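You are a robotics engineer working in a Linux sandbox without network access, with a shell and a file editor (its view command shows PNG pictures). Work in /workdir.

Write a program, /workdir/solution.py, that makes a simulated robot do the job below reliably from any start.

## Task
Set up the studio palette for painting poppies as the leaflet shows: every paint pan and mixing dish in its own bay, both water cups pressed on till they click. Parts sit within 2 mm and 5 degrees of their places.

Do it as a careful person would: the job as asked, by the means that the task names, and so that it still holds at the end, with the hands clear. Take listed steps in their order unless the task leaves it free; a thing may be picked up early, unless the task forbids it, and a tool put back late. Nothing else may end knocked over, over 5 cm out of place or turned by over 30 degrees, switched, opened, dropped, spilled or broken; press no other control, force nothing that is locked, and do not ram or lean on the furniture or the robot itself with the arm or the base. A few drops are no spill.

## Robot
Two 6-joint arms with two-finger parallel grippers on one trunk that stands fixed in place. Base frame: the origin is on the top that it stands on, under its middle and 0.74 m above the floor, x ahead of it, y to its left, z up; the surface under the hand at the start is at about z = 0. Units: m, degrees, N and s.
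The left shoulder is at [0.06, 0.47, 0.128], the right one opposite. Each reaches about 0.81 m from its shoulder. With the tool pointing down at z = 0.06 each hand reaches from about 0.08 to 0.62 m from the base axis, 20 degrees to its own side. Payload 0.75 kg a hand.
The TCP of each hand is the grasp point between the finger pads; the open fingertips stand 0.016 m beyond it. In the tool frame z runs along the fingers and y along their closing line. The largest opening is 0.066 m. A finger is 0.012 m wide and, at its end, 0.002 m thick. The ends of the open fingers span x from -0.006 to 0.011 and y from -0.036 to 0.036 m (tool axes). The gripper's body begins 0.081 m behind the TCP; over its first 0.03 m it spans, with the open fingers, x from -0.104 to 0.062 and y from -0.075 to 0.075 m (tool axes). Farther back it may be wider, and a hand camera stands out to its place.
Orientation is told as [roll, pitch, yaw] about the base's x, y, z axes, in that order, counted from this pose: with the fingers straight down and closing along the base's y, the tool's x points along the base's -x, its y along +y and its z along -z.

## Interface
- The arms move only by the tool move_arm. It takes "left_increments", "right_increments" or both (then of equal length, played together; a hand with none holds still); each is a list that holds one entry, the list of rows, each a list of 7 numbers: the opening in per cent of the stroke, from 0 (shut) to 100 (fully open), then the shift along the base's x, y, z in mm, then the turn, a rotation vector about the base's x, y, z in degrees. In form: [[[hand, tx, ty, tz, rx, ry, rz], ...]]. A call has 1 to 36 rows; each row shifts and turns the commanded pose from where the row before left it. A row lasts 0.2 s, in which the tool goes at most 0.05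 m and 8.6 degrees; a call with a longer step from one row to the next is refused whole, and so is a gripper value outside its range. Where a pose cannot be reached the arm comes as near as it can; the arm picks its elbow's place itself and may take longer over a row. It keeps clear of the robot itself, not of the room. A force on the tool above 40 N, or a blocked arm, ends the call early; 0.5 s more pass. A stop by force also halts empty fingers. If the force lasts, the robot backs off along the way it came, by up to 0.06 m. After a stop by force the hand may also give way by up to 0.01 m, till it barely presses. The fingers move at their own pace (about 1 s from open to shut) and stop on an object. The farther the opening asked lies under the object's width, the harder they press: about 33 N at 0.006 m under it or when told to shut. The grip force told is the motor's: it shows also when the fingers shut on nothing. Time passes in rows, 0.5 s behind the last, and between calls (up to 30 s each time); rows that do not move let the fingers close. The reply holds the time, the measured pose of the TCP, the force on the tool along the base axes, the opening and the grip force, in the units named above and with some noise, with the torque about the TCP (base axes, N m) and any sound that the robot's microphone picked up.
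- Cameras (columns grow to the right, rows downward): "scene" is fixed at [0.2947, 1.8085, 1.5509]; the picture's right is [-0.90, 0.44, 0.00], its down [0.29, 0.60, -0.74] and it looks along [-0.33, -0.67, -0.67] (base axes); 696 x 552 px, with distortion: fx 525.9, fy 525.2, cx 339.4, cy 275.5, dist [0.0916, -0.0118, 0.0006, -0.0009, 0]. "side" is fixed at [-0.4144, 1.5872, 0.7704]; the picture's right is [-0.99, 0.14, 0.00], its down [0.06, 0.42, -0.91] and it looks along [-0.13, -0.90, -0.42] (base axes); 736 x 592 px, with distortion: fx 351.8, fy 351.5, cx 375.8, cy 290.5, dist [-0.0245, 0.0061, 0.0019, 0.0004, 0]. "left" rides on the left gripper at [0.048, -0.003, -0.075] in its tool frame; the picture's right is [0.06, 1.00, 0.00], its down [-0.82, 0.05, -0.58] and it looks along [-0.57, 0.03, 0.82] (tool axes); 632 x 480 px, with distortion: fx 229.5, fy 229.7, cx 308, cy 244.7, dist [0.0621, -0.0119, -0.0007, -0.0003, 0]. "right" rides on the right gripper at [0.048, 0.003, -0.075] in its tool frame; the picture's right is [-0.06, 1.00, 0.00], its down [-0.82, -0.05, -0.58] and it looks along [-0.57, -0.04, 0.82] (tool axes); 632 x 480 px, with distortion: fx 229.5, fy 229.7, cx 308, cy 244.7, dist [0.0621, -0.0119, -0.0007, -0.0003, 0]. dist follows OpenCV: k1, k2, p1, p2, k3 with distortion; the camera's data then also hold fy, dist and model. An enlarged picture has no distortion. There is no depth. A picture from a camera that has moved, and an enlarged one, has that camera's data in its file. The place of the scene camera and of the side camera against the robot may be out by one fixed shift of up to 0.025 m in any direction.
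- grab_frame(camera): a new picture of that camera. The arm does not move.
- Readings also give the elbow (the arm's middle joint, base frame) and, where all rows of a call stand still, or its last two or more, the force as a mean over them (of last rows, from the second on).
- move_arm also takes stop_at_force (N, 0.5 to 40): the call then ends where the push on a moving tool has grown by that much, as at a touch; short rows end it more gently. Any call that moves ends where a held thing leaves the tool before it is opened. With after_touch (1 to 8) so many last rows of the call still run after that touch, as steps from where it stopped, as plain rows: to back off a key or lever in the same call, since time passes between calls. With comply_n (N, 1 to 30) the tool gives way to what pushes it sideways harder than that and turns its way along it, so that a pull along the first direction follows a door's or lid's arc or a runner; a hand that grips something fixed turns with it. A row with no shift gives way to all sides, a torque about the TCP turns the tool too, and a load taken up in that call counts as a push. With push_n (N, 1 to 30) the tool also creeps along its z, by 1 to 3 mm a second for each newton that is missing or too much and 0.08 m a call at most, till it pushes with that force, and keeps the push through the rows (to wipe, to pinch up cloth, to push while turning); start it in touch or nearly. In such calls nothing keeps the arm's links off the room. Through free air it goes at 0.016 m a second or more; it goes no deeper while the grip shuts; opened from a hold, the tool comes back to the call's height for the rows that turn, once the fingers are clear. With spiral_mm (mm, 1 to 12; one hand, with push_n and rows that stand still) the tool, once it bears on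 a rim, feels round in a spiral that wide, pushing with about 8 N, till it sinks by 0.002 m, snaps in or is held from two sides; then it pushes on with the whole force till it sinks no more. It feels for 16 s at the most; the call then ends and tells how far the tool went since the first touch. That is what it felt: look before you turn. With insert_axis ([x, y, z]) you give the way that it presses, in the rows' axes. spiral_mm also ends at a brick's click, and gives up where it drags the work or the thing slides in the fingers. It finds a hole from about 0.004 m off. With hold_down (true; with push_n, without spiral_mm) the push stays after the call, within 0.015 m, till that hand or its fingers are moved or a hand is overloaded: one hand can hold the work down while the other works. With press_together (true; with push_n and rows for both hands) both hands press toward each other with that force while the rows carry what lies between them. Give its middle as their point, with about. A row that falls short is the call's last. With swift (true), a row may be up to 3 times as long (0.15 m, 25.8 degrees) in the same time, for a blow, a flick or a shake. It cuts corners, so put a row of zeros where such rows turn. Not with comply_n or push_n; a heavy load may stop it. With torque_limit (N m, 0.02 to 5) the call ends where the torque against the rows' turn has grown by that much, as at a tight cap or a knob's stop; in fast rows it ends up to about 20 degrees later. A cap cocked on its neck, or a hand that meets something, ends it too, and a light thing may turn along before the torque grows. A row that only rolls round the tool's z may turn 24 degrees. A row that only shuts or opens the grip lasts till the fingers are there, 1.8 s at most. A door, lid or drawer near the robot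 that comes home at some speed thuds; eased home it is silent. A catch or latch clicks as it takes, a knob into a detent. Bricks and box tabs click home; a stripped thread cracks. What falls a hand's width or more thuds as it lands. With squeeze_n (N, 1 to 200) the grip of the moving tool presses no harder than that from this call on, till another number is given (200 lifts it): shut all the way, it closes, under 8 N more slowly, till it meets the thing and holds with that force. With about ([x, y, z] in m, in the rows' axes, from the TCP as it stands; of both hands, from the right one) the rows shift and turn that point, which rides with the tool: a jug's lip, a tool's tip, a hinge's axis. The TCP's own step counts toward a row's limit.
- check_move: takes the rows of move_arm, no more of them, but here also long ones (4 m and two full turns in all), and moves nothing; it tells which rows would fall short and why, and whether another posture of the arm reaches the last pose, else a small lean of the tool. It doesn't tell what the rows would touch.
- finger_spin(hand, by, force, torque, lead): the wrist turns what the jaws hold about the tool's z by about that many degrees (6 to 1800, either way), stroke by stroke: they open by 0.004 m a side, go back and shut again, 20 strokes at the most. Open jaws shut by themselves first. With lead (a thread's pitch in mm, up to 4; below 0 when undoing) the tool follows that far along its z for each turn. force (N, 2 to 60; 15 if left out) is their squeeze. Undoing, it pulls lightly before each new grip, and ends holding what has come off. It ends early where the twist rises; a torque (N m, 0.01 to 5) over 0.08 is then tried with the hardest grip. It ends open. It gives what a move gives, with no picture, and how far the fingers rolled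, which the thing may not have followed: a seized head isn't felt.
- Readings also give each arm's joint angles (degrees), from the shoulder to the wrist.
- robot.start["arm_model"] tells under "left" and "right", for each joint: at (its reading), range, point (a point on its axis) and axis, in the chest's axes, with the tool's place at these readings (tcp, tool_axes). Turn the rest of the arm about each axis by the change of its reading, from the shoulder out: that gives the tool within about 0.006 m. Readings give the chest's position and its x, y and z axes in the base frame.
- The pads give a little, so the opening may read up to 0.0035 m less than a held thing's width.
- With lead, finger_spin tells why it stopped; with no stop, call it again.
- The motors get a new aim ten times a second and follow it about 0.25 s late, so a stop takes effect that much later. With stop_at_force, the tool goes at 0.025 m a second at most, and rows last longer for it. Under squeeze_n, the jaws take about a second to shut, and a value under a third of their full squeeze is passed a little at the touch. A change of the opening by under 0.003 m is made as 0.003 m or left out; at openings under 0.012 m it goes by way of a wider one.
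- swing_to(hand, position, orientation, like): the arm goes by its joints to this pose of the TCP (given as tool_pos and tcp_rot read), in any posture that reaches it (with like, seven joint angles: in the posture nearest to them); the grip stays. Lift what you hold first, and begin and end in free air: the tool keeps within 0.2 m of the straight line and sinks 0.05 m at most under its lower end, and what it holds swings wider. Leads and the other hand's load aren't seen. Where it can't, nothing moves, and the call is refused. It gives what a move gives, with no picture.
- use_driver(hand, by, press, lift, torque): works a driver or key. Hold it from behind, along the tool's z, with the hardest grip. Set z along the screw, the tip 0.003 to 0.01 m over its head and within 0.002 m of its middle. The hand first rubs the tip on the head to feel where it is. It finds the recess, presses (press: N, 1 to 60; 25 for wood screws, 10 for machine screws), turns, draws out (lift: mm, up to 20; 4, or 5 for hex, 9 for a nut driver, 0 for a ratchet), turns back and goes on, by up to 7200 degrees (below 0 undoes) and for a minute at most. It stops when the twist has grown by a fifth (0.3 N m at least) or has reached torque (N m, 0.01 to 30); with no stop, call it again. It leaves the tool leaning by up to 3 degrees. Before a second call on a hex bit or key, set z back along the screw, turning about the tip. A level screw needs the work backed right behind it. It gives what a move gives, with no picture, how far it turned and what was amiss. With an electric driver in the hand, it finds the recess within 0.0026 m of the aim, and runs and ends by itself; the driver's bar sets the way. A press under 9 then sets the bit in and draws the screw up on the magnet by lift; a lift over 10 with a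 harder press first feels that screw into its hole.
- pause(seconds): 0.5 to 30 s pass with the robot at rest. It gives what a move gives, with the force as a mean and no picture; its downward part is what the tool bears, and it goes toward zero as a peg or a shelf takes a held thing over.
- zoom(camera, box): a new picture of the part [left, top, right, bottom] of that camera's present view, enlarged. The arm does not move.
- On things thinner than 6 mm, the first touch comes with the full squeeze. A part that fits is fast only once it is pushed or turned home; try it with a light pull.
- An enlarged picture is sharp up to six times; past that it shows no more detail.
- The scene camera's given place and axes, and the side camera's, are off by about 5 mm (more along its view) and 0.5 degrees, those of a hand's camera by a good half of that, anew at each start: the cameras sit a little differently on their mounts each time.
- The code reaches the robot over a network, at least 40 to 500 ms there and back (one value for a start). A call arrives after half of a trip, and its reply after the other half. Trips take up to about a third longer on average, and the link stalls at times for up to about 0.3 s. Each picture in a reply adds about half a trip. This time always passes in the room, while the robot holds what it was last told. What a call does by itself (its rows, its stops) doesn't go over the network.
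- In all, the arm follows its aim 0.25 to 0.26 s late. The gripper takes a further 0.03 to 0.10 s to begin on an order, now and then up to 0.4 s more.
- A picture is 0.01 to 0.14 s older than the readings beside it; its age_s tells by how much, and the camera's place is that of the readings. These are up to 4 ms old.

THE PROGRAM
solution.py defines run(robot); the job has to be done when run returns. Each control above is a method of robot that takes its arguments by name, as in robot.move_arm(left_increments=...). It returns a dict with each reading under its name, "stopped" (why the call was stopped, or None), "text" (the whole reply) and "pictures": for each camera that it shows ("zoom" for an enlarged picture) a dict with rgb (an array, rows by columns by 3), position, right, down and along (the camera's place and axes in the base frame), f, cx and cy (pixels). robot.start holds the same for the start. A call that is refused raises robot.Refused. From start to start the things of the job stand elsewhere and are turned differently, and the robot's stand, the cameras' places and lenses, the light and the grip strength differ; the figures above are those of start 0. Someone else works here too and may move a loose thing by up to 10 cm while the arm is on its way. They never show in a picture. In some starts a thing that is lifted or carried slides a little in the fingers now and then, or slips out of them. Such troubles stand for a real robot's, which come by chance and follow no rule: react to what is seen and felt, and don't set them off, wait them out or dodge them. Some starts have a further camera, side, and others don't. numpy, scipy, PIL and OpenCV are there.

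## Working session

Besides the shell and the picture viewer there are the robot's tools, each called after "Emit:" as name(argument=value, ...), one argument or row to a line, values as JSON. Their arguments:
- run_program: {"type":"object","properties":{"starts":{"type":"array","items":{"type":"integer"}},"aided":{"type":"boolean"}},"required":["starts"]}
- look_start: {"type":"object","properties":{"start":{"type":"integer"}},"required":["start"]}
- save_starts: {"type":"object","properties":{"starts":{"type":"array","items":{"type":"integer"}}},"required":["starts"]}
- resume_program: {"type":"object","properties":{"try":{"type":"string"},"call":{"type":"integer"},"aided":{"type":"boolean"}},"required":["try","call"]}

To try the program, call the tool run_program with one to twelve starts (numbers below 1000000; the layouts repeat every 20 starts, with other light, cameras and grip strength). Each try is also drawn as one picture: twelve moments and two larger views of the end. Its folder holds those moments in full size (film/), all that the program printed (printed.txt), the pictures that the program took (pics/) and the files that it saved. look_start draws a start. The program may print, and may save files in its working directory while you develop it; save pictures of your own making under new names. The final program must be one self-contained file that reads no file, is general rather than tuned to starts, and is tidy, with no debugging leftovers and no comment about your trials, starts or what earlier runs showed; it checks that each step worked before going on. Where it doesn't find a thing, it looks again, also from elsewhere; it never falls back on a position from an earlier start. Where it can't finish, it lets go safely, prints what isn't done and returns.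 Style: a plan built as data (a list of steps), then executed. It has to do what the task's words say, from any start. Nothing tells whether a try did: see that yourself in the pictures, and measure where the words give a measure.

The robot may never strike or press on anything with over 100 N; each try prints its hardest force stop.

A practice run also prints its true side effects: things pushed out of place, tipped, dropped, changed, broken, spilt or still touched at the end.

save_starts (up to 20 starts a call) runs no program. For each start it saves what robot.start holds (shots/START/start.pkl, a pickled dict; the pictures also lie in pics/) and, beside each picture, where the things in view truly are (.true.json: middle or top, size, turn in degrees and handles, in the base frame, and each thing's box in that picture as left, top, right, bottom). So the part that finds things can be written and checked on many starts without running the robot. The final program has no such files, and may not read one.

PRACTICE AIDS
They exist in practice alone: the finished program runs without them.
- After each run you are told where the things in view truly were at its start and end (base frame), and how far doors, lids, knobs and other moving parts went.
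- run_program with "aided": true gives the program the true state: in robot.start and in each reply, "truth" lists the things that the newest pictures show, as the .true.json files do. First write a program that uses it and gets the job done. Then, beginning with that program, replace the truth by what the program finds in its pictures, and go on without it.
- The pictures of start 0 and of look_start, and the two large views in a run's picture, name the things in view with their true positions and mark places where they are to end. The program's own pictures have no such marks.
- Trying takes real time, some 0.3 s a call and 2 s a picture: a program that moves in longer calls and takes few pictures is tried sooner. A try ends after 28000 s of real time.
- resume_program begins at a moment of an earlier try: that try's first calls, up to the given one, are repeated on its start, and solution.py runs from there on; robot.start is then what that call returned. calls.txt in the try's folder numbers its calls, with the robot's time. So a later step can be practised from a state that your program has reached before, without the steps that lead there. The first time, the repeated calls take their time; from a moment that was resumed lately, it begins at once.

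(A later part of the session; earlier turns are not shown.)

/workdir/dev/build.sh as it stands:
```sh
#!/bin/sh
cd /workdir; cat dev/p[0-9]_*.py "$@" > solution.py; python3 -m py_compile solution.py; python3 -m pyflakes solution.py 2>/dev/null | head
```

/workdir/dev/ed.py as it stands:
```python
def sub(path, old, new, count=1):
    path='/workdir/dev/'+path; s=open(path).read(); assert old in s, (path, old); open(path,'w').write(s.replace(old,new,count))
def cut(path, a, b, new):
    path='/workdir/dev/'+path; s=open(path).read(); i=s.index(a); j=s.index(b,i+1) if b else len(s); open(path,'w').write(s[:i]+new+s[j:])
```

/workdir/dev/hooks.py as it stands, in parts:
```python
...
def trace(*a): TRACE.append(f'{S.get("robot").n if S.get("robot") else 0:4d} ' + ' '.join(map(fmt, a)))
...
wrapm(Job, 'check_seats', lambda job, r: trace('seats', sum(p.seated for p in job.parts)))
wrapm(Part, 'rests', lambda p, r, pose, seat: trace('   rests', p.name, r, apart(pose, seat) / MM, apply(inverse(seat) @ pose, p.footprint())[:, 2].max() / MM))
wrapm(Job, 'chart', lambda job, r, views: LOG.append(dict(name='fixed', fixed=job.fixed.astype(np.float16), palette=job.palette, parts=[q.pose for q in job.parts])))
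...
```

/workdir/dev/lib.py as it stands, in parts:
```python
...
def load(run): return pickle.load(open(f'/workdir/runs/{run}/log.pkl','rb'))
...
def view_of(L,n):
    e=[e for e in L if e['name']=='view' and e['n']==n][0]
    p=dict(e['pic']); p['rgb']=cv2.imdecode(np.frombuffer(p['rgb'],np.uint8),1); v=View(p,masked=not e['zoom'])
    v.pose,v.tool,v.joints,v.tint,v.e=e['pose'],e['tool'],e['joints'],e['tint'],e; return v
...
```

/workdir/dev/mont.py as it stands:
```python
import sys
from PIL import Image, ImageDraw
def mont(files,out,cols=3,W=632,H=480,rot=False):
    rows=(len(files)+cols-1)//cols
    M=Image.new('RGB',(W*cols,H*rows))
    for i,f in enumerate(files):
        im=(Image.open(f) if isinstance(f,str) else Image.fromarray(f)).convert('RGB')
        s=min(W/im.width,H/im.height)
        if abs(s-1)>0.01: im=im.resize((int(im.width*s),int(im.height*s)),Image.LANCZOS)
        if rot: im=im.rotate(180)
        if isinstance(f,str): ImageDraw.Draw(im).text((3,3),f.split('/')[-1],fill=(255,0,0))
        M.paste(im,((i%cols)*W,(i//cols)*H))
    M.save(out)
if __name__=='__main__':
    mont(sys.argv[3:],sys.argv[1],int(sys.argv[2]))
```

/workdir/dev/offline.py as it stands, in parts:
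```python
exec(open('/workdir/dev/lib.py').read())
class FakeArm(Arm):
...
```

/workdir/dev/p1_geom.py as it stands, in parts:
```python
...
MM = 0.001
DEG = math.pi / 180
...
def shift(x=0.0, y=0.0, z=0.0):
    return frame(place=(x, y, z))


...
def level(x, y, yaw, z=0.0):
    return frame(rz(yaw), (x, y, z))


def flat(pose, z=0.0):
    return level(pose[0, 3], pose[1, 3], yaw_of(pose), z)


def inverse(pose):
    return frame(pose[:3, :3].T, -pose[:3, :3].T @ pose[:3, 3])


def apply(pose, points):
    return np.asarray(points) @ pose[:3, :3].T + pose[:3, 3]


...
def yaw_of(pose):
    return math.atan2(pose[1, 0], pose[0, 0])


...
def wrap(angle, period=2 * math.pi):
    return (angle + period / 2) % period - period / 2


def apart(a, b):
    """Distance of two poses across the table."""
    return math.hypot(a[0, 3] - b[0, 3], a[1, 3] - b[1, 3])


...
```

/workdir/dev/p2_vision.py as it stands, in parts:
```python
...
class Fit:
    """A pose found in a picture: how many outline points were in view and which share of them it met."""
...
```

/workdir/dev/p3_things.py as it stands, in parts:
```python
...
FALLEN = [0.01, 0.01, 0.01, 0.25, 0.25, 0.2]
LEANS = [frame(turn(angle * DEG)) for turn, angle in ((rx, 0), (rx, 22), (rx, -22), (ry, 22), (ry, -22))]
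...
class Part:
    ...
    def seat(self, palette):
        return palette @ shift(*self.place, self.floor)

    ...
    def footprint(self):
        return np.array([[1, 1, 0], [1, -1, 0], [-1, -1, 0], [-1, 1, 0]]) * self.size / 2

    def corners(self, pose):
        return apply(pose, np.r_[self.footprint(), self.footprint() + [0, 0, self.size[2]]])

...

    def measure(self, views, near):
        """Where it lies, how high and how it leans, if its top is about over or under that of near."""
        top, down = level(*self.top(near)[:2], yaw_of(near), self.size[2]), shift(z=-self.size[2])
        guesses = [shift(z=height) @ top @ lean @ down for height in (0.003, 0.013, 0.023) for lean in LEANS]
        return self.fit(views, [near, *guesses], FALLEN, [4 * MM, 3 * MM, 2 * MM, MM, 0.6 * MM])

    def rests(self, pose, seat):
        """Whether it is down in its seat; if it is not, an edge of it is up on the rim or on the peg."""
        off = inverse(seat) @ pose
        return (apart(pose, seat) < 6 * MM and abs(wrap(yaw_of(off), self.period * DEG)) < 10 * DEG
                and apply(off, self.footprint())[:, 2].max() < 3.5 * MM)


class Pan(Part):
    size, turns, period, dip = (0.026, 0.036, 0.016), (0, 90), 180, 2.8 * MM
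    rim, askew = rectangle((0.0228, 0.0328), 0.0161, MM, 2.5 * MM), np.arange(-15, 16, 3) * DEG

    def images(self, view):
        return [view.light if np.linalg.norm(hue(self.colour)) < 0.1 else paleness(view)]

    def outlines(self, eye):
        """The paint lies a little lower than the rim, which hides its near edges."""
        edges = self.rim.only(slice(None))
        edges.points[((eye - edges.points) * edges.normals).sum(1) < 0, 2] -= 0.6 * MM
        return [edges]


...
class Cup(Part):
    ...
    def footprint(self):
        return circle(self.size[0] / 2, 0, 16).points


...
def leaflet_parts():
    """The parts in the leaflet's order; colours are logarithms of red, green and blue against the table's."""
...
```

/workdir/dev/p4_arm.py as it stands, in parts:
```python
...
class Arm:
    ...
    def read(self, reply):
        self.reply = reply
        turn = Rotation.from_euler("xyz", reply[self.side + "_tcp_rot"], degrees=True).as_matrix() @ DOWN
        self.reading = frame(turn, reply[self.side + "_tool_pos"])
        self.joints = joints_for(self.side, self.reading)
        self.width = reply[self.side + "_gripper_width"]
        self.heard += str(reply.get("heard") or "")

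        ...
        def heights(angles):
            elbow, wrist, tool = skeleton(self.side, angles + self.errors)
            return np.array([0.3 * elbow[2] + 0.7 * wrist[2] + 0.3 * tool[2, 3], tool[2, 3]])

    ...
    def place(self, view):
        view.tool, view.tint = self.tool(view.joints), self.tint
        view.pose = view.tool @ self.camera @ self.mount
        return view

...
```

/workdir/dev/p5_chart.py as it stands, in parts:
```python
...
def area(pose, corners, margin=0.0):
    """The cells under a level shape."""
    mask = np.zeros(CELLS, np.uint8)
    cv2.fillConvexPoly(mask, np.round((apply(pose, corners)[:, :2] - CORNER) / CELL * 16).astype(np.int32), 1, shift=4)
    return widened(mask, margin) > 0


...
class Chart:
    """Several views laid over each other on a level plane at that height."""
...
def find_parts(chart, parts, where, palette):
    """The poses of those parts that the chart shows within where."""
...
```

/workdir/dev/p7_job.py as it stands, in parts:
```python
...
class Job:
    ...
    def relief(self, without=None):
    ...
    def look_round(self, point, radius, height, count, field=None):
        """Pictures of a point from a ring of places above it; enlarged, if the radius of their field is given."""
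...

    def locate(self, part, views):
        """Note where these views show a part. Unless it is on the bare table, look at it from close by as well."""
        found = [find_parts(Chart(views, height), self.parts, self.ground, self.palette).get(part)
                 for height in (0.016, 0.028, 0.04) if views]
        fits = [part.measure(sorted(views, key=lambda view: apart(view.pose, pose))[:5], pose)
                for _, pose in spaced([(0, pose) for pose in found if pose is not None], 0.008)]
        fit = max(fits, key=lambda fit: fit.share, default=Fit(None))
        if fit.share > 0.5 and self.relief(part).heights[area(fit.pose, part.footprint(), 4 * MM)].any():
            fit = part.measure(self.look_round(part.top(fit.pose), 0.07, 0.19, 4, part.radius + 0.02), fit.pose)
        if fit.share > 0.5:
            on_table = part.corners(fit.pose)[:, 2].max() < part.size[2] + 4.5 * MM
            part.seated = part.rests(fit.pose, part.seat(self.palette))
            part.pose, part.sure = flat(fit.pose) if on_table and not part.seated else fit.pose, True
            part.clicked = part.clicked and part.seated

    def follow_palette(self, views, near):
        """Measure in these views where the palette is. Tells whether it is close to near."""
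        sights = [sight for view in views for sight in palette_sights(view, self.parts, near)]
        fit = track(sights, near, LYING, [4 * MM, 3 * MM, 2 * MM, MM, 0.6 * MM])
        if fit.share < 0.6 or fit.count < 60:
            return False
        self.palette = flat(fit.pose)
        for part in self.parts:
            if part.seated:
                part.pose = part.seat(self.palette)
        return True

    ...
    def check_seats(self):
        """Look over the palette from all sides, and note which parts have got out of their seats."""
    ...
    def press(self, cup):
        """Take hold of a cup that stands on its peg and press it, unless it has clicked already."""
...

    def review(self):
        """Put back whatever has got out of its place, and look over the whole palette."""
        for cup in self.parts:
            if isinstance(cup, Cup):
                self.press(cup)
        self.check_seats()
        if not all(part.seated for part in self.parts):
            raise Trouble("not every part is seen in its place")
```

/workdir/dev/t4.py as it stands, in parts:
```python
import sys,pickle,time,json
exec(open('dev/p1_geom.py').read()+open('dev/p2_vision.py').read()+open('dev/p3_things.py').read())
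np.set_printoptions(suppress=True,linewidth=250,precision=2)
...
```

```bash
cd /workdir; python3 - <<'E'
exec(open('dev/lib.py').read())
def ns(run,a,b): return [e['n'] for e in load(run) if e['name']=='view' and a<=e['n']<=b]
ims=[]
for run,a,b,k in (('025_start43',85,99,(0,2)),('025_start43',283,299,(0,2)),('025_start49',324,339,(0,2)),('025_start46',640,646,(0,1))):
    L=load(run); N=ns(run,a,b)
    for i in k:
        v=view_of(L,N[i]); im=np.ascontiguousarray(v.rgb[:330,100:532]); cv2.putText(im,f'{run} {N[i]}',(5,18),0,.5,(255,255,0),1); ims.append(im)
        print(run,N[i],[(t['name'][:8],t['centre'],t['tilt']) for t in v.e['truth'] if t['tilt']>3])
mont(ims,'v/a.png',3,W=432,H=330)
E
grep -h -B3 -E "found" runs/025_start4[369]/trace.txt | grep -E "fit|found" | cut -c1-100 | awk '/fit/{s=s" "$(NF-7)"/"$(NF-6)} /found/{print $1,$3,$4,s; s=""}' | head -50
```

```text
025_start43 89 []
025_start43 93 []
025_start43 289 []
025_start43 293 []
025_start49 328 [('lemon pa', [0.328, -0.205, 0.013], 90)]
025_start49 335 [('lemon pa', [0.328, -0.205, 0.013], 90)]
025_start46 642 [('clip-on ', [0.311, -0.588, 0.021], 91)]
025_start46 644 [('clip-on ', [0.311, -0.588, 0.021], 91)]
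134 scarlet pan  368/0.53 368/0.52
190 scarlet pan  368/0.26 368/0.75
274 sienna pan  296/0.78 368/0.88
334 sienna pan  368/0.54 368/0.60
348 sienna pan  435/0.38 449/0.55
363 sienna pan  435/0.53
411 sienna pan  368/0.49 368/0.60
425 sienna pan  437/0.60
438 sienna pan  426/0.37 421/0.53
109 scarlet pan  460/1.00 368/0.85
187 orange pan  460/1.00 368/0.75
234 lemon pan  244/1.00 244/1.00
308 ultramarine pan  460/0.97 368/0.92
442 plain dish  1224/0.95 983/0.78
499 divided dish  1153/0.94 858/0.83
554 first water  777/0.72 630/0.77
639 second water  203/0.50
680 second water  191/0.54
721 second water  217/0.54
806 second water  193/0.50
888 second water  216/0.52
108 scarlet pan  460/1.00 368/0.85
187 sienna pan  460/1.00 368/0.85
243 orange pan  460/1.00 276/0.57
```

View /workdir/v/a.png

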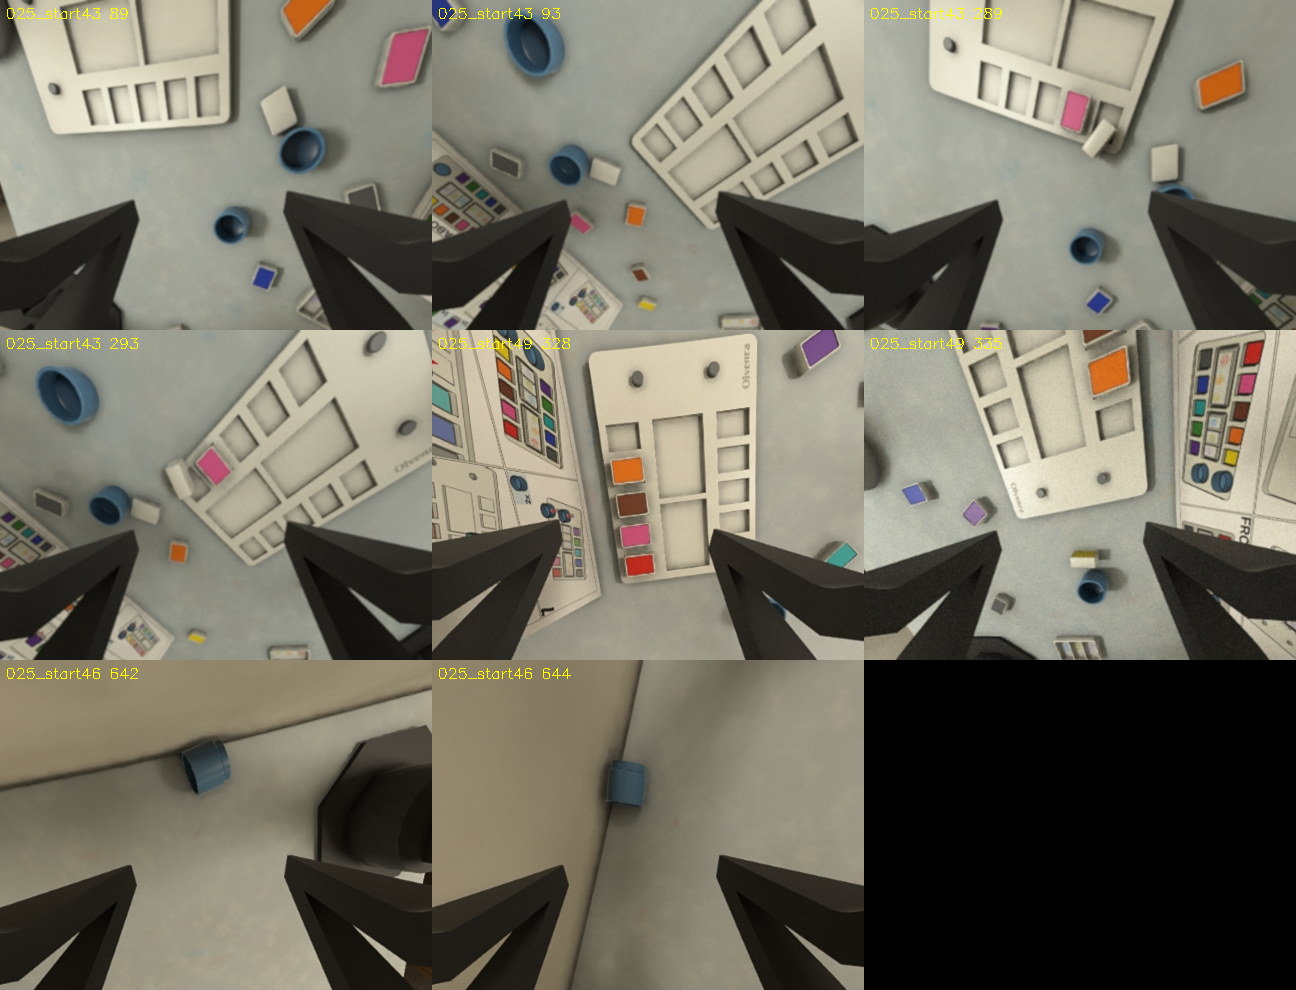

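```bash
cd /workdir; for d in runs/01[6-9]_* runs/02[045]_*; do [ -f $d/trace.txt ] && echo "$(basename $d) L$(( ${d##*start} % 20 )) holds $(grep -c '  held' $d/trace.txt) slides $(grep SLID $d/trace.txt | sed 's/.*\[//' | awk '$3<-1.2 && $1*$1<1.5{printf "%s ",$3}') | moved $(grep 'not where' $d/trace.txt | head -2 | awk '{printf "%s:%s ",$1,$4}') | $(grep -c 'TROUBLE.*left the tool' $d/trace.txt)"; done | sort -k2,2V; grep -E "grey" runs/025_start48/trace.txt | tail -12 | cut -c1-130; grep rests runs/025_start48/trace.txt | tail -15 | awk '{print $3,$4,$(NF-1),$NF}' | tr '\n' ';'
```

```text
020_start20 L0 holds 15 slides  | moved 365:second  | 0
019_start1 L1 holds 2 slides  | moved 79:first  | 0
024_start41 L1 holds 6 slides  | moved 139:orange  | 0
024_start42 L2 holds 16 slides  | moved  | 0
016_start3 L3 holds 6 slides  | moved  | 0
017_start3 L3 holds 12 slides  | moved 328:first 397:first  | 0
018_start3 L3 holds 14 slides -3.1  | moved 480:second 496:second  | 0
019_start3 L3 holds 2 slides  | moved 113:second  | 0
025_start43 L3 holds 5 slides  | moved 251:sienna 336:sienna  | 0
019_start4 L4 holds 2 slides  | moved 120:first 122:first  | 0
020_start24 L4 holds 15 slides -1.5 -2.8 -1.3 -4.4 -2.5  | moved  | 0
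024_start44 L4 holds 17 slides -2.4  | moved  | 1
016_start6 L6 holds 0 slides  | moved 79:scarlet raise:is  | 0
017_start6 L6 holds 4 slides  | moved  | 0
018_start6 L6 holds 15 slides  | moved 373:second 444:second  | 1
019_start6 L6 holds 2 slides  | moved  | 0
025_start46 L6 holds 21 slides  | moved 724:second  | 0
017_start8 L8 holds 14 slides  | moved  | 0
018_start8 L8 holds 15 slides  | moved  | 0
025_start48 L8 holds 22 slides  | moved  | 0
025_start49 L9 holds 9 slides  | moved  | 0
018_start10 L10 holds 17 slides -2.3 -2.9 -5.4  | moved 261:violet  | 0
020_start37 L17 holds 8 slides  | moved  | 0
024_start57 L17 holds 18 slides  | moved 183:sienna  | 0
020_start39 L19 holds 4 slides -3.2  | moved  | 0
024_start59 L19 holds 15 slides -2.5 -1.7  | moved  | 0
 799    fit grey pan 460 1.00 [-0.3 -1.3 7.2 1.8 1.0 -0.2]
 807    fit grey pan 368 0.80 [0.2 -1.0 0.6 -1.2 -1.1 -0.0]
 807    rests grey pan True 0.20 1.02
 807   found grey pan 5 [310.4 87.9 15.8] 89.79 0.72 seated true [0.313, 0.088, 0.015] yaw 90.0 tilt 0
 818    fit grey pan 163 1.00 [-0.8 -0.3 2.2 -1.6 4.2 -0.4]
 818    rests grey pan False 0.91 3.66
 831    fit grey pan 460 0.98 [-0.2 -1.4 7.2 1.5 0.2 -0.4]
 839    fit grey pan 368 0.82 [0.8 -0.7 1.1 0.2 -2.7 0.3]
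 839    rests grey pan True 0.75 2.35
 839   found grey pan 5 [310.3 88.2 16.2] 89.91 3.07 seated true [0.313, 0.088, 0.015] yaw 90.0 tilt 0
 850    fit grey pan 187 0.97 [-0.4 -0.3 1.9 -1.8 2.6 -0.3]
 850    rests grey pan True 0.55 3.06
grey pan 0.75 2.35;scarlet pan 0.20 1.13;rose pan 0.65 1.09;sienna pan 0.44 1.84;orange pan 0.06 1.30;lemon pan 0.44 1.33;grey pan 0.55 3.06;ultramarine pan 0.42 1.07;turquoise pan 1.03 1.21;sap green 0.63 0.98;violet pan 0.16 0.55;plain dish 0.58 2.24;divided dish 0.48 1.78;first water 1.84 2.22;second water 4.52 2.60;
```

```bash
cd /workdir; python3 - <<'E'
exec(open('/workdir/dev/ed.py').read())
cut('p3_things.py','    def measure(self, views, near):','class Pan(Part):','''    def measure(self, views, near):
        """Where it lies, how high and how it leans, if its top is about where that of near is."""
        top, down = level(*self.top(near)[:2], yaw_of(near), self.top(near)[2]), shift(z=-self.size[2])
        return self.fit(views, [near, *(top @ lean @ down for lean in LEANS)], FALLEN, [4 * MM, 3 * MM, 2 * MM, MM, 0.6 * MM])

    def rests(self, pose, seat):
        """Whether it is down in its seat; if it is not, an edge of it is up on the rim or on the peg."""
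        off = inverse(seat) @ pose
        return (np.linalg.norm(self.top(off)[:2]) < 6 * MM and abs(wrap(yaw_of(off), self.period * DEG)) < 10 * DEG
                and apply(off, self.footprint())[:, 2].max() < 3.8 * MM)


''')
cut('p7_job.py','    def locate(self, part, views):','    def follow_palette(','''    def locate(self, part, views):
        """Note where these views show a part. Unless it is on the bare table, look at it from close by as well."""
        best, others = Fit(None), [other.top(other.pose) for other in self.parts if other.sure]
        for height in (0, 0.012, 0.024):
            pose = find_parts(Chart(views, height + 0.016), self.parts, self.ground, self.palette).get(part) if views else None
            if pose is not None:
                fit = part.measure(sorted(views, key=lambda view: apart(view.pose, pose))[:5], shift(z=height) @ pose)
                top = part.top(fit.pose)
                if (fit.share > max(0.65, best.share) and abs(top[2] - part.size[2] - height) < 9 * MM
                        and all(np.linalg.norm(top - other) > 8 * MM for other in others)):
                    best = fit
        if best.share and self.relief(part).heights[area(best.pose, part.footprint(), 4 * MM)].any():
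            best = part.measure(self.look_round(part.top(best.pose), 0.07, 0.19, 4, part.radius + 0.02), best.pose)
        if best.share > 0.5:
            on_table = part.corners(best.pose)[:, 2].max() < part.size[2] + 4.5 * MM
            part.seated = part.rests(best.pose, part.seat(self.palette))
            part.pose, part.sure = flat(best.pose) if on_table and not part.seated else best.pose, True
            part.clicked = part.clicked and part.seated

''')
cut('p7_job.py','    def review(self):',None,'''    def review(self):
        """Look over the whole palette, and put back whatever has got out of its place."""
        self.seat(self.parts[-1])
        self.check_seats()
        for cup in self.parts:
            if isinstance(cup, Cup):
                self.press(cup)
''')
sub('hooks.py',"apart(pose, seat) / MM, apply","np.linalg.norm(p.top(inverse(seat) @ pose)[:2]) / MM, apply")
E
sh dev/build.sh dev/hooks.py
```

```text
(no output)
```

Emit:
run_program(
  starts=[64,50,45,54,58],
  aided=true,
)

```text
start 64: the program ran to its end; ended at 929 s after 411 calls; force stops 0; side effects: none; picture: runs/026_start64/film.png
truly, at the start (base frame, m): studio palette middle [0.343, -0.036, 0.01], turned 8.0 degrees; scarlet paint pan middle [0.46, -0.331, 0.008], turned 166.0 degrees; rose paint pan middle [0.403, 0.145, 0.008], turned 113.0 degrees; sienna paint pan middle [0.48, 0.156, 0.008], turned 40.0 degrees; orange paint pan middle [0.163, -0.357, 0.008], turned 115.0 degrees; lemon paint pan middle [0.172, 0.273, 0.008], turned 89.0 degrees; grey paint pan middle [0.347, -0.297, 0.008], turned -74.0 degrees; ultramarine paint pan middle [0.361, -0.192, 0.008], turned 9.0 degrees; turquoise paint pan middle [0.279, 0.26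, 0.008], turned -45.0 degrees; sap green paint pan middle [0.486, 0.263, 0.008], turned 171.0 degrees; violet paint pan middle [0.23, -0.311, 0.008], turned 71.0 degrees; plain mixing dish middle [0.599, 0.281, 0.008], turned 61.0 degrees; divided mixing dish middle [0.446, -0.239, 0.008], turned -5.0 degrees; clip-on water cup middle [0.238, 0.19, 0.019], turned 66.0 degrees; clip-on water cup middle [0.105, -0.181, 0.019], turned 61.0 degrees; palette leaflet middle [0.647, -0.059, 0.133], turned -90.0 degrees
truly, at the end (base frame, m): studio palette middle [0.343, -0.036, 0.01], turned 8.0 degrees; scarlet paint pan middle [0.236, 0.011, 0.015], turned 8.0 degrees; rose paint pan middle [0.271, 0.015, 0.015], turned 8.0 degrees; sienna paint pan middle [0.308, 0.021, 0.015], turned 8.0 degrees; orange paint pan middle [0.343, 0.027, 0.015], turned -171.0 degrees; lemon paint pan middle [0.379, 0.031, 0.015], turned 8.0 degrees; grey paint pan middle [0.254, -0.112, 0.015], turned -171.0 degrees; ultramarine paint pan middle [0.29, -0.106, 0.015], turned 8.0 degrees; turquoise paint pan middle [0.326, -0.101, 0.015], turned 9.0 degrees; sap green paint pan middle [0.361, -0.096, 0.015], turned 8.0 degrees; violet paint pan middle [0.396, -0.091, 0.015], turned 8.0 degrees; plain mixing dish middle [0.273, -0.047, 0.015], turned 9.0 degrees; divided mixing dish middle [0.36, -0.034, 0.015], turned 9.0 degrees; clip-on water cup middle [0.431, 0.017, 0.032], turned 31.0 degrees; clip-on water cup middle [0.443, -0.062, 0.032], turned -50.0 degrees; medium poppy stem middle [0.446, 0.452, 0.076], turned -90.0 degrees
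 411 END seated 14 pics 130 t 929.40 real 664.27 MB 478 cpu 67.24

start 50: the program ran to its end; ended at 996 s after 438 calls; force stops 0; side effects: none; picture: runs/026_start50/film.png
truly, at the start (base frame, m): studio palette middle [0.427, -0.051, 0.01], turned -97.0 degrees; scarlet paint pan middle [0.142, -0.28, 0.008], turned 56.0 degrees; rose paint pan middle [0.246, 0.116, 0.008], turned 68.0 degrees; sienna paint pan middle [0.335, 0.184, 0.008], turned -175.0 degrees; orange paint pan middle [0.183, -0.214, 0.008], turned -132.0 degrees; lemon paint pan middle [0.226, 0.016, 0.008], turned -112.0 degrees; grey paint pan middle [0.285, -0.29, 0.008], turned -117.0 degrees; ultramarine paint pan middle [0.275, -0.114, 0.008], turned 138.0 degrees; turquoise paint pan middle [0.195, 0.186, 0.008], turned -81.0 degrees; sap green paint pan middle [0.288, 0.356, 0.008], turned 28.0 degrees; violet paint pan middle [0.197, -0.113, 0.008], turned 146.0 degrees; plain mixing dish middle [0.612, 0.279, 0.008], turned 38.0 degrees; divided mixing dish middle [0.542, -0.34, 0.008], turned -105.0 degrees; clip-on water cup middle [0.478, 0.233, 0.019], turned -34.0 degrees; clip-on water cup middle [0.367, -0.239, 0.019], turned 66.0 degrees; palette leaflet middle [0.642, -0.015, 0.133], turned -90.0 degrees
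truly, at the end (base frame, m): studio palette middle [0.427, -0.05, 0.01], turned -97.0 degrees; scarlet paint pan middle [0.502, 0.04, 0.015], turned -97.0 degrees; rose paint pan middle [0.497, 0.004, 0.015], turned 83.0 degrees; sienna paint pan middle [0.493, -0.032, 0.015], turned 83.0 degrees; orange paint pan middle [0.488, -0.067, 0.015], turned 83.0 degrees; lemon paint pan middle [0.483, -0.102, 0.015], turned 83.0 degrees; grey paint pan middle [0.379, 0.056, 0.015], turned -97.0 degrees; ultramarine paint pan middle [0.374, 0.02, 0.015], turned -97.0 degrees; turquoise paint pan middle [0.37, -0.016, 0.015], turned -97.0 degrees; sap green paint pan middle [0.365, -0.052, 0.015], turned -97.0 degrees; violet paint pan middle [0.36, -0.087, 0.015], turned -97.0 degrees; plain mixing dish middle [0.436, 0.021, 0.015], turned -97.0 degrees; divided mixing dish middle [0.425, -0.068, 0.015], turned -97.0 degrees; clip-on water cup middle [0.455, -0.15, 0.032], turned 97.0 degrees; clip-on water cup middle [0.376, -0.14, 0.032], turned -15.0 degrees; medium poppy stem middle [0.446, 0.452, 0.076], turned -90.0 degrees
 438 END seated 14 pics 135 t 996.00 real 723.97 MB 473 cpu 78.45

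start 45: the program ran to its end; ended at 956 s after 422 calls; force stops 0; side effects: none; picture: runs/026_start45/film.png
truly, at the start (base frame, m): studio palette middle [0.436, 0.004, 0.01], turned -88.0 degrees; scarlet paint pan middle [0.327, -0.301, 0.008], turned 25.0 degrees; rose paint pan middle [0.49, 0.202, 0.008], turned 37.0 degrees; sienna paint pan middle [0.191, -0.036, 0.008], turned 167.0 degrees; orange paint pan middle [0.518, -0.204, 0.008], turned 140.0 degrees; lemon paint pan middle [0.251, -0.036, 0.008], turned 40.0 degrees; grey paint pan middle [0.308, -0.377, 0.008], turned -25.0 degrees; ultramarine paint pan middle [0.209, -0.11, 0.008], turned -65.0 degrees; turquoise paint pan middle [0.12, 0.071, 0.008], turned 103.0 degrees; sap green paint pan middle [0.299, 0.32, 0.008], turned -97.0 degrees; violet paint pan middle [0.295, -0.205, 0.008], turned 165.0 degrees; plain mixing dish middle [0.223, 0.314, 0.008], turned 111.0 degrees; divided mixing dish middle [0.427, -0.393, 0.008], turned 52.0 degrees; clip-on water cup middle [0.431, 0.295, 0.019], turned -32.0 degrees; clip-on water cup middle [0.216, -0.204, 0.019], turned -33.0 degrees; palette leaflet middle [0.653, -0.011, 0.133], turned -90.0 degrees
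truly, at the end (base frame, m): studio palette middle [0.433, 0.005, 0.01], turned -88.0 degrees; scarlet paint pan middle [0.492, 0.106, 0.015], turned 92.0 degrees; rose paint pan middle [0.493, 0.07, 0.015], turned -88.0 degrees; sienna paint pan middle [0.495, 0.034, 0.015], turned 92.0 degrees; orange paint pan middle [0.496, -0.002, 0.015], turned -88.0 degrees; lemon paint pan middle [0.497, -0.038, 0.015], turned 92.0 degrees; grey paint pan middle [0.368, 0.102, 0.015], turned -88.0 degrees; ultramarine paint pan middle [0.369, 0.065, 0.015], turned 92.0 degrees; turquoise paint pan middle [0.37, 0.03, 0.015], turned 92.0 degrees; sap green paint pan middle [0.372, -0.006, 0.015], turned -88.0 degrees; violet paint pan middle [0.373, -0.042, 0.015], turned -88.0 degrees; plain mixing dish middle [0.431, 0.076, 0.015], turned -88.0 degrees; divided mixing dish middle [0.434, -0.013, 0.015], turned -88.0 degrees; clip-on water cup middle [0.476, -0.089, 0.032], turned -104.0 degrees; clip-on water cup middle [0.396, -0.091, 0.032], turned -47.0 degrees; medium poppy stem middle [0.446, 0.452, 0.076], turned -90.0 degrees
 422 END seated 14 pics 130 t 955.90 real 685.88 MB 535 cpu 62.52

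start 54: the program ran to its end; ended at 1153 s after 457 calls; force stops 0; side effects: none; picture: runs/026_start54/film.png
truly, at the start (base frame, m): studio palette middle [0.434, -0.065, 0.01], turned -87.0 degrees; scarlet paint pan middle [0.345, -0.46, 0.008], turned -140.0 degrees; rose paint pan middle [0.16, 0.197, 0.008], turned 55.0 degrees; sienna paint pan middle [0.147, -0.006, 0.008], turned 7.0 degrees; orange paint pan middle [0.25, -0.153, 0.008], turned 69.0 degrees; lemon paint pan middle [0.329, 0.225, 0.008], turned -55.0 degrees; grey paint pan middle [0.294, -0.042, 0.008], turned 109.0 degrees; ultramarine paint pan middle [0.476, -0.391, 0.008], turned 78.0 degrees; turquoise paint pan middle [0.291, 0.147, 0.008], turned 96.0 degrees; sap green paint pan middle [0.227, -0.076, 0.008], turned 176.0 degrees; violet paint pan middle [0.291, -0.262, 0.008], turned 79.0 degrees; plain mixing dish middle [0.468, 0.283, 0.008], turned 165.0 degrees; divided mixing dish middle [0.623, -0.335, 0.008], turned -77.0 degrees; clip-on water cup middle [0.439, 0.189, 0.019], turned -88.0 degrees; clip-on water cup middle [0.206, 0.047, 0.019], turned -96.0 degrees; palette leaflet middle [0.648, -0.019, 0.133], turned -90.0 degrees
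truly, at the end (base frame, m): studio palette middle [0.434, -0.065, 0.01], turned -88.0 degrees; scarlet paint pan middle [0.492, 0.036, 0.015], turned -87.0 degrees; rose paint pan middle [0.493, 0.0, 0.015], turned 92.0 degrees; sienna paint pan middle [0.495, -0.035, 0.015], turned -88.0 degrees; orange paint pan middle [0.496, -0.072, 0.015], turned -87.0 degrees; lemon paint pan middle [0.498, -0.107, 0.015], turned -88.0 degrees; grey paint pan middle [0.368, 0.031, 0.015], turned 92.0 degrees; ultramarine paint pan middle [0.369, -0.004, 0.015], turned -88.0 degrees; turquoise paint pan middle [0.371, -0.041, 0.015], turned 93.0 degrees; sap green paint pan middle [0.372, -0.076, 0.015], turned 92.0 degrees; violet paint pan middle [0.374, -0.113, 0.015], turned -88.0 degrees; plain mixing dish middle [0.431, 0.006, 0.015], turned -88.0 degrees; divided mixing dish middle [0.435, -0.082, 0.015], turned -88.0 degrees; clip-on water cup middle [0.478, -0.158, 0.032], turned -176.0 degrees; clip-on water cup middle [0.398, -0.162, 0.032], turned 57.0 degrees; medium poppy stem middle [0.446, 0.452, 0.076], turned -90.0 degrees
 457 END seated 14 pics 136 t 1153.10 real 803.27 MB 485 cpu 83.33

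start 58: the program ran to its end; ended at 960 s after 429 calls; force stops 0; side effects: none; picture: runs/026_start58/film.png
truly, at the start (base frame, m): studio palette middle [0.43, -0.019, 0.01], turned -91.0 degrees; scarlet paint pan middle [0.407, -0.185, 0.008], turned -120.0 degrees; rose paint pan middle [0.158, 0.078, 0.008], turned 163.0 degrees; sienna paint pan middle [0.168, -0.033, 0.008], turned 162.0 degrees; orange paint pan middle [0.284, -0.173, 0.008], turned 103.0 degrees; lemon paint pan middle [0.42, 0.193, 0.008], turned -43.0 degrees; grey paint pan middle [0.556, -0.353, 0.008], turned -130.0 degrees; ultramarine paint pan middle [0.268, -0.455, 0.008], turned 20.0 degrees; turquoise paint pan middle [0.288, -0.081, 0.008], turned 127.0 degrees; sap green paint pan middle [0.238, 0.098, 0.008], turned 82.0 degrees; violet paint pan middle [0.319, -0.319, 0.008], turned -163.0 degrees; plain mixing dish middle [0.463, 0.302, 0.008], turned 26.0 degrees; divided mixing dish middle [0.423, -0.273, 0.008], turned 90.0 degrees; clip-on water cup middle [0.557, 0.222, 0.019], turned 177.0 degrees; clip-on water cup middle [0.223, -0.169, 0.019], turned 83.0 degrees; palette leaflet middle [0.637, -0.06, 0.133], turned -90.0 degrees
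truly, at the end (base frame, m): studio palette middle [0.426, -0.022, 0.01], turned -91.0 degrees; scarlet paint pan middle [0.49, 0.076, 0.015], turned -91.0 degrees; rose paint pan middle [0.49, 0.04, 0.015], turned 89.0 degrees; sienna paint pan middle [0.489, 0.004, 0.015], turned 90.0 degrees; orange paint pan middle [0.488, -0.032, 0.015], turned 89.0 degrees; lemon paint pan middle [0.488, -0.068, 0.015], turned -91.0 degrees; grey paint pan middle [0.366, 0.078, 0.015], turned -91.0 degrees; ultramarine paint pan middle [0.366, 0.042, 0.015], turned -91.0 degrees; turquoise paint pan middle [0.365, 0.006, 0.015], turned -91.0 degrees; sap green paint pan middle [0.364, -0.03, 0.015], turned 89.0 degrees; violet paint pan middle [0.364, -0.066, 0.015], turned 89.0 degrees; plain mixing dish middle [0.428, 0.049, 0.015], turned -91.0 degrees; divided mixing dish middle [0.426, -0.04, 0.015], turned -91.0 degrees; clip-on water cup middle [0.465, -0.117, 0.032], turned -168.0 degrees; clip-on water cup middle [0.385, -0.116, 0.032], turned 67.0 degrees; long poppy stem middle [0.446, 0.486, 0.093], turned -90.0 degrees
 429 END seated 14 pics 133 t 959.60 real 687.03 MB 535 cpu 70.56
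```

```bash
cd /workdir; mkdir -p ckpt; cat dev/p[0-9]_*.py > ckpt/v026.py; cat > dev/summ.py <<'E'
exec(open('/workdir/dev/lib.py').read())
import re
def endstate(L):
    T={}
    for e in [e for e in L if e['name']=='view'][-6:]:
        for t in e['truth'] or []: T[t['name']+(str(np.round(np.array(t['centre'][:2])/.03)) if 'cup' in t['name'] else '')]=t
    if 'studio palette' not in T: return 'no truth'
    t=T['studio palette']; pal=level(*t['centre'][:2],t['yaw']*DEG); bad=[]; worst=0
    for p in leaflet_parts():
        c=[t for k,t in T.items() if (p.name.split()[0] if not isinstance(p,Cup) else 'cup') in k]; want=apply(p.seat(pal),[0,0,p.size[2]/2])
        t=min(c,key=lambda t:np.linalg.norm(t['centre']-want),default=None)
        if t is None: bad.append(p.name+'?'); continue
        d=t['centre']-want; worst=max(worst,np.hypot(*d[:2]))
        if np.hypot(*d[:2])>2.6*MM or abs(d[2])>.6*MM or t['tilt']>2 or abs(wrap(t['yaw']*DEG-yaw_of(pal),p.period*DEG))>(2.5 if p.period>20 else 99)*DEG: bad.append(p.name)
    return f'OK {worst/MM:.1f}' if not bad else 'BAD '+','.join(bad)
for d in sorted(sum((glob.glob(f'/workdir/runs/{a}*') for a in sys.argv[1:]),[])):
    run=os.path.basename(d); L=load(run); tr=open(d+'/trace.txt').read().split('\n')
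    sl=[round(float(l.split('[')[1].split()[2]),1) for l in tr if 'SLID' in l]
    F=max(np.linalg.norm(e['r'][s+'_force']) for e in L if 'r' in e and 'left_force' in e['r'] for s in('left','right'))
    ins=[];k=0
    for l in tr:
        if 'bring' in l: k+=1
        if ' grip ' in l or 'END' in l: ins+=[k]*(k>0); k=0
    loads=[tr[i+1].split()[2] if 'load' in tr[i+1] else '?' for i,l in enumerate(tr) if 'heard' in l and 'snap' in l]
    print(run,f'L{int(run.split("start")[1])%20}',endstate(L),'slid',sl,'F',round(F),'brings',''.join(np.base_repr(min(k,35),36) for k in ins),'click',loads,'miss',sum('MISS' in l for l in tr),
          'rest',max([float(l.split()[-1]) for l in tr if 'rests' in l],default=0),[l.split('TROUBLE')[1][:40] for l in tr if 'TROUBLE' in l][:6])
E
python3 dev/summ.py 026 024
```

```text
024_start41 L1 BAD grey pan,ultramarine pan,turquoise pan,sap green pan,violet pan,plain dish,divided dish,first water cup,second water cup slid [] F 26 brings 454424 click [] miss 0 rest 0 [' the orange pan is not where it was', ' no hand can take the grey pan to its pl', ' no hand can take the grey pan to its pl', ' no hand can take the grey pan to its pl', ' no hand can take the grey pan to its pl', ' no hand can take the grey pan to its pl']
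024_start42 L2 OK 1.1 slid [] F 30 brings 5C2444444244BDA2 click ['22', '22'] miss 4 rest 0 []
024_start44 L4 BAD divided dish,first water cup,second water cup slid [-2.4, 4.8, 1.5] F 28 brings 44444S4242442EEE click [] miss 24 rest 0 [' the grey pan does not go into its bay', ' stopped in row 28 (left hand): the held', ' the plain dish does not go into its bay', ' the plain dish does not go into its bay', ' the plain dish does not go into its bay', ' the plain dish does not go into its bay']
024_start57 L17 OK 1.3 slid [-1.4, 1.1, -1.3, -0.3] F 30 brings 42QB2444424A4484AA click ['22', '18'] miss 3 rest 0 [' the rose pan does not go into its bay', ' the rose pan does not go into its bay', ' the sienna pan is not where it was']
024_start59 L19 OK 2.0 slid [-2.5, -1.7] F 27 brings 4445J4244544882 click ['18', '13'] miss 0 rest 0 [' the lemon pan does not go into its bay']
026_start45 L5 OK 1.0 slid [] F 32 brings 244447444444E22 click ['18', '18'] miss 5 rest 2.85 []
026_start50 L10 OK 1.7 slid [-1.1] F 27 brings 54248444444247222 click ['8', '18'] miss 2 rest 1.98 []
026_start54 L14 OK 1.0 slid [] F 29 brings 274442654444426242 click ['22', '18'] miss 1 rest 2.27 []
026_start58 L18 OK 1.0 slid [] F 28 brings 24444244544A45222 click ['18', '13'] miss 2 rest 1.68 []
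026_start64 L4 OK 1.9 slid [1.1] F 22 brings 4444444242444422 click ['8', '13'] miss 0 rest 2.4 []
```

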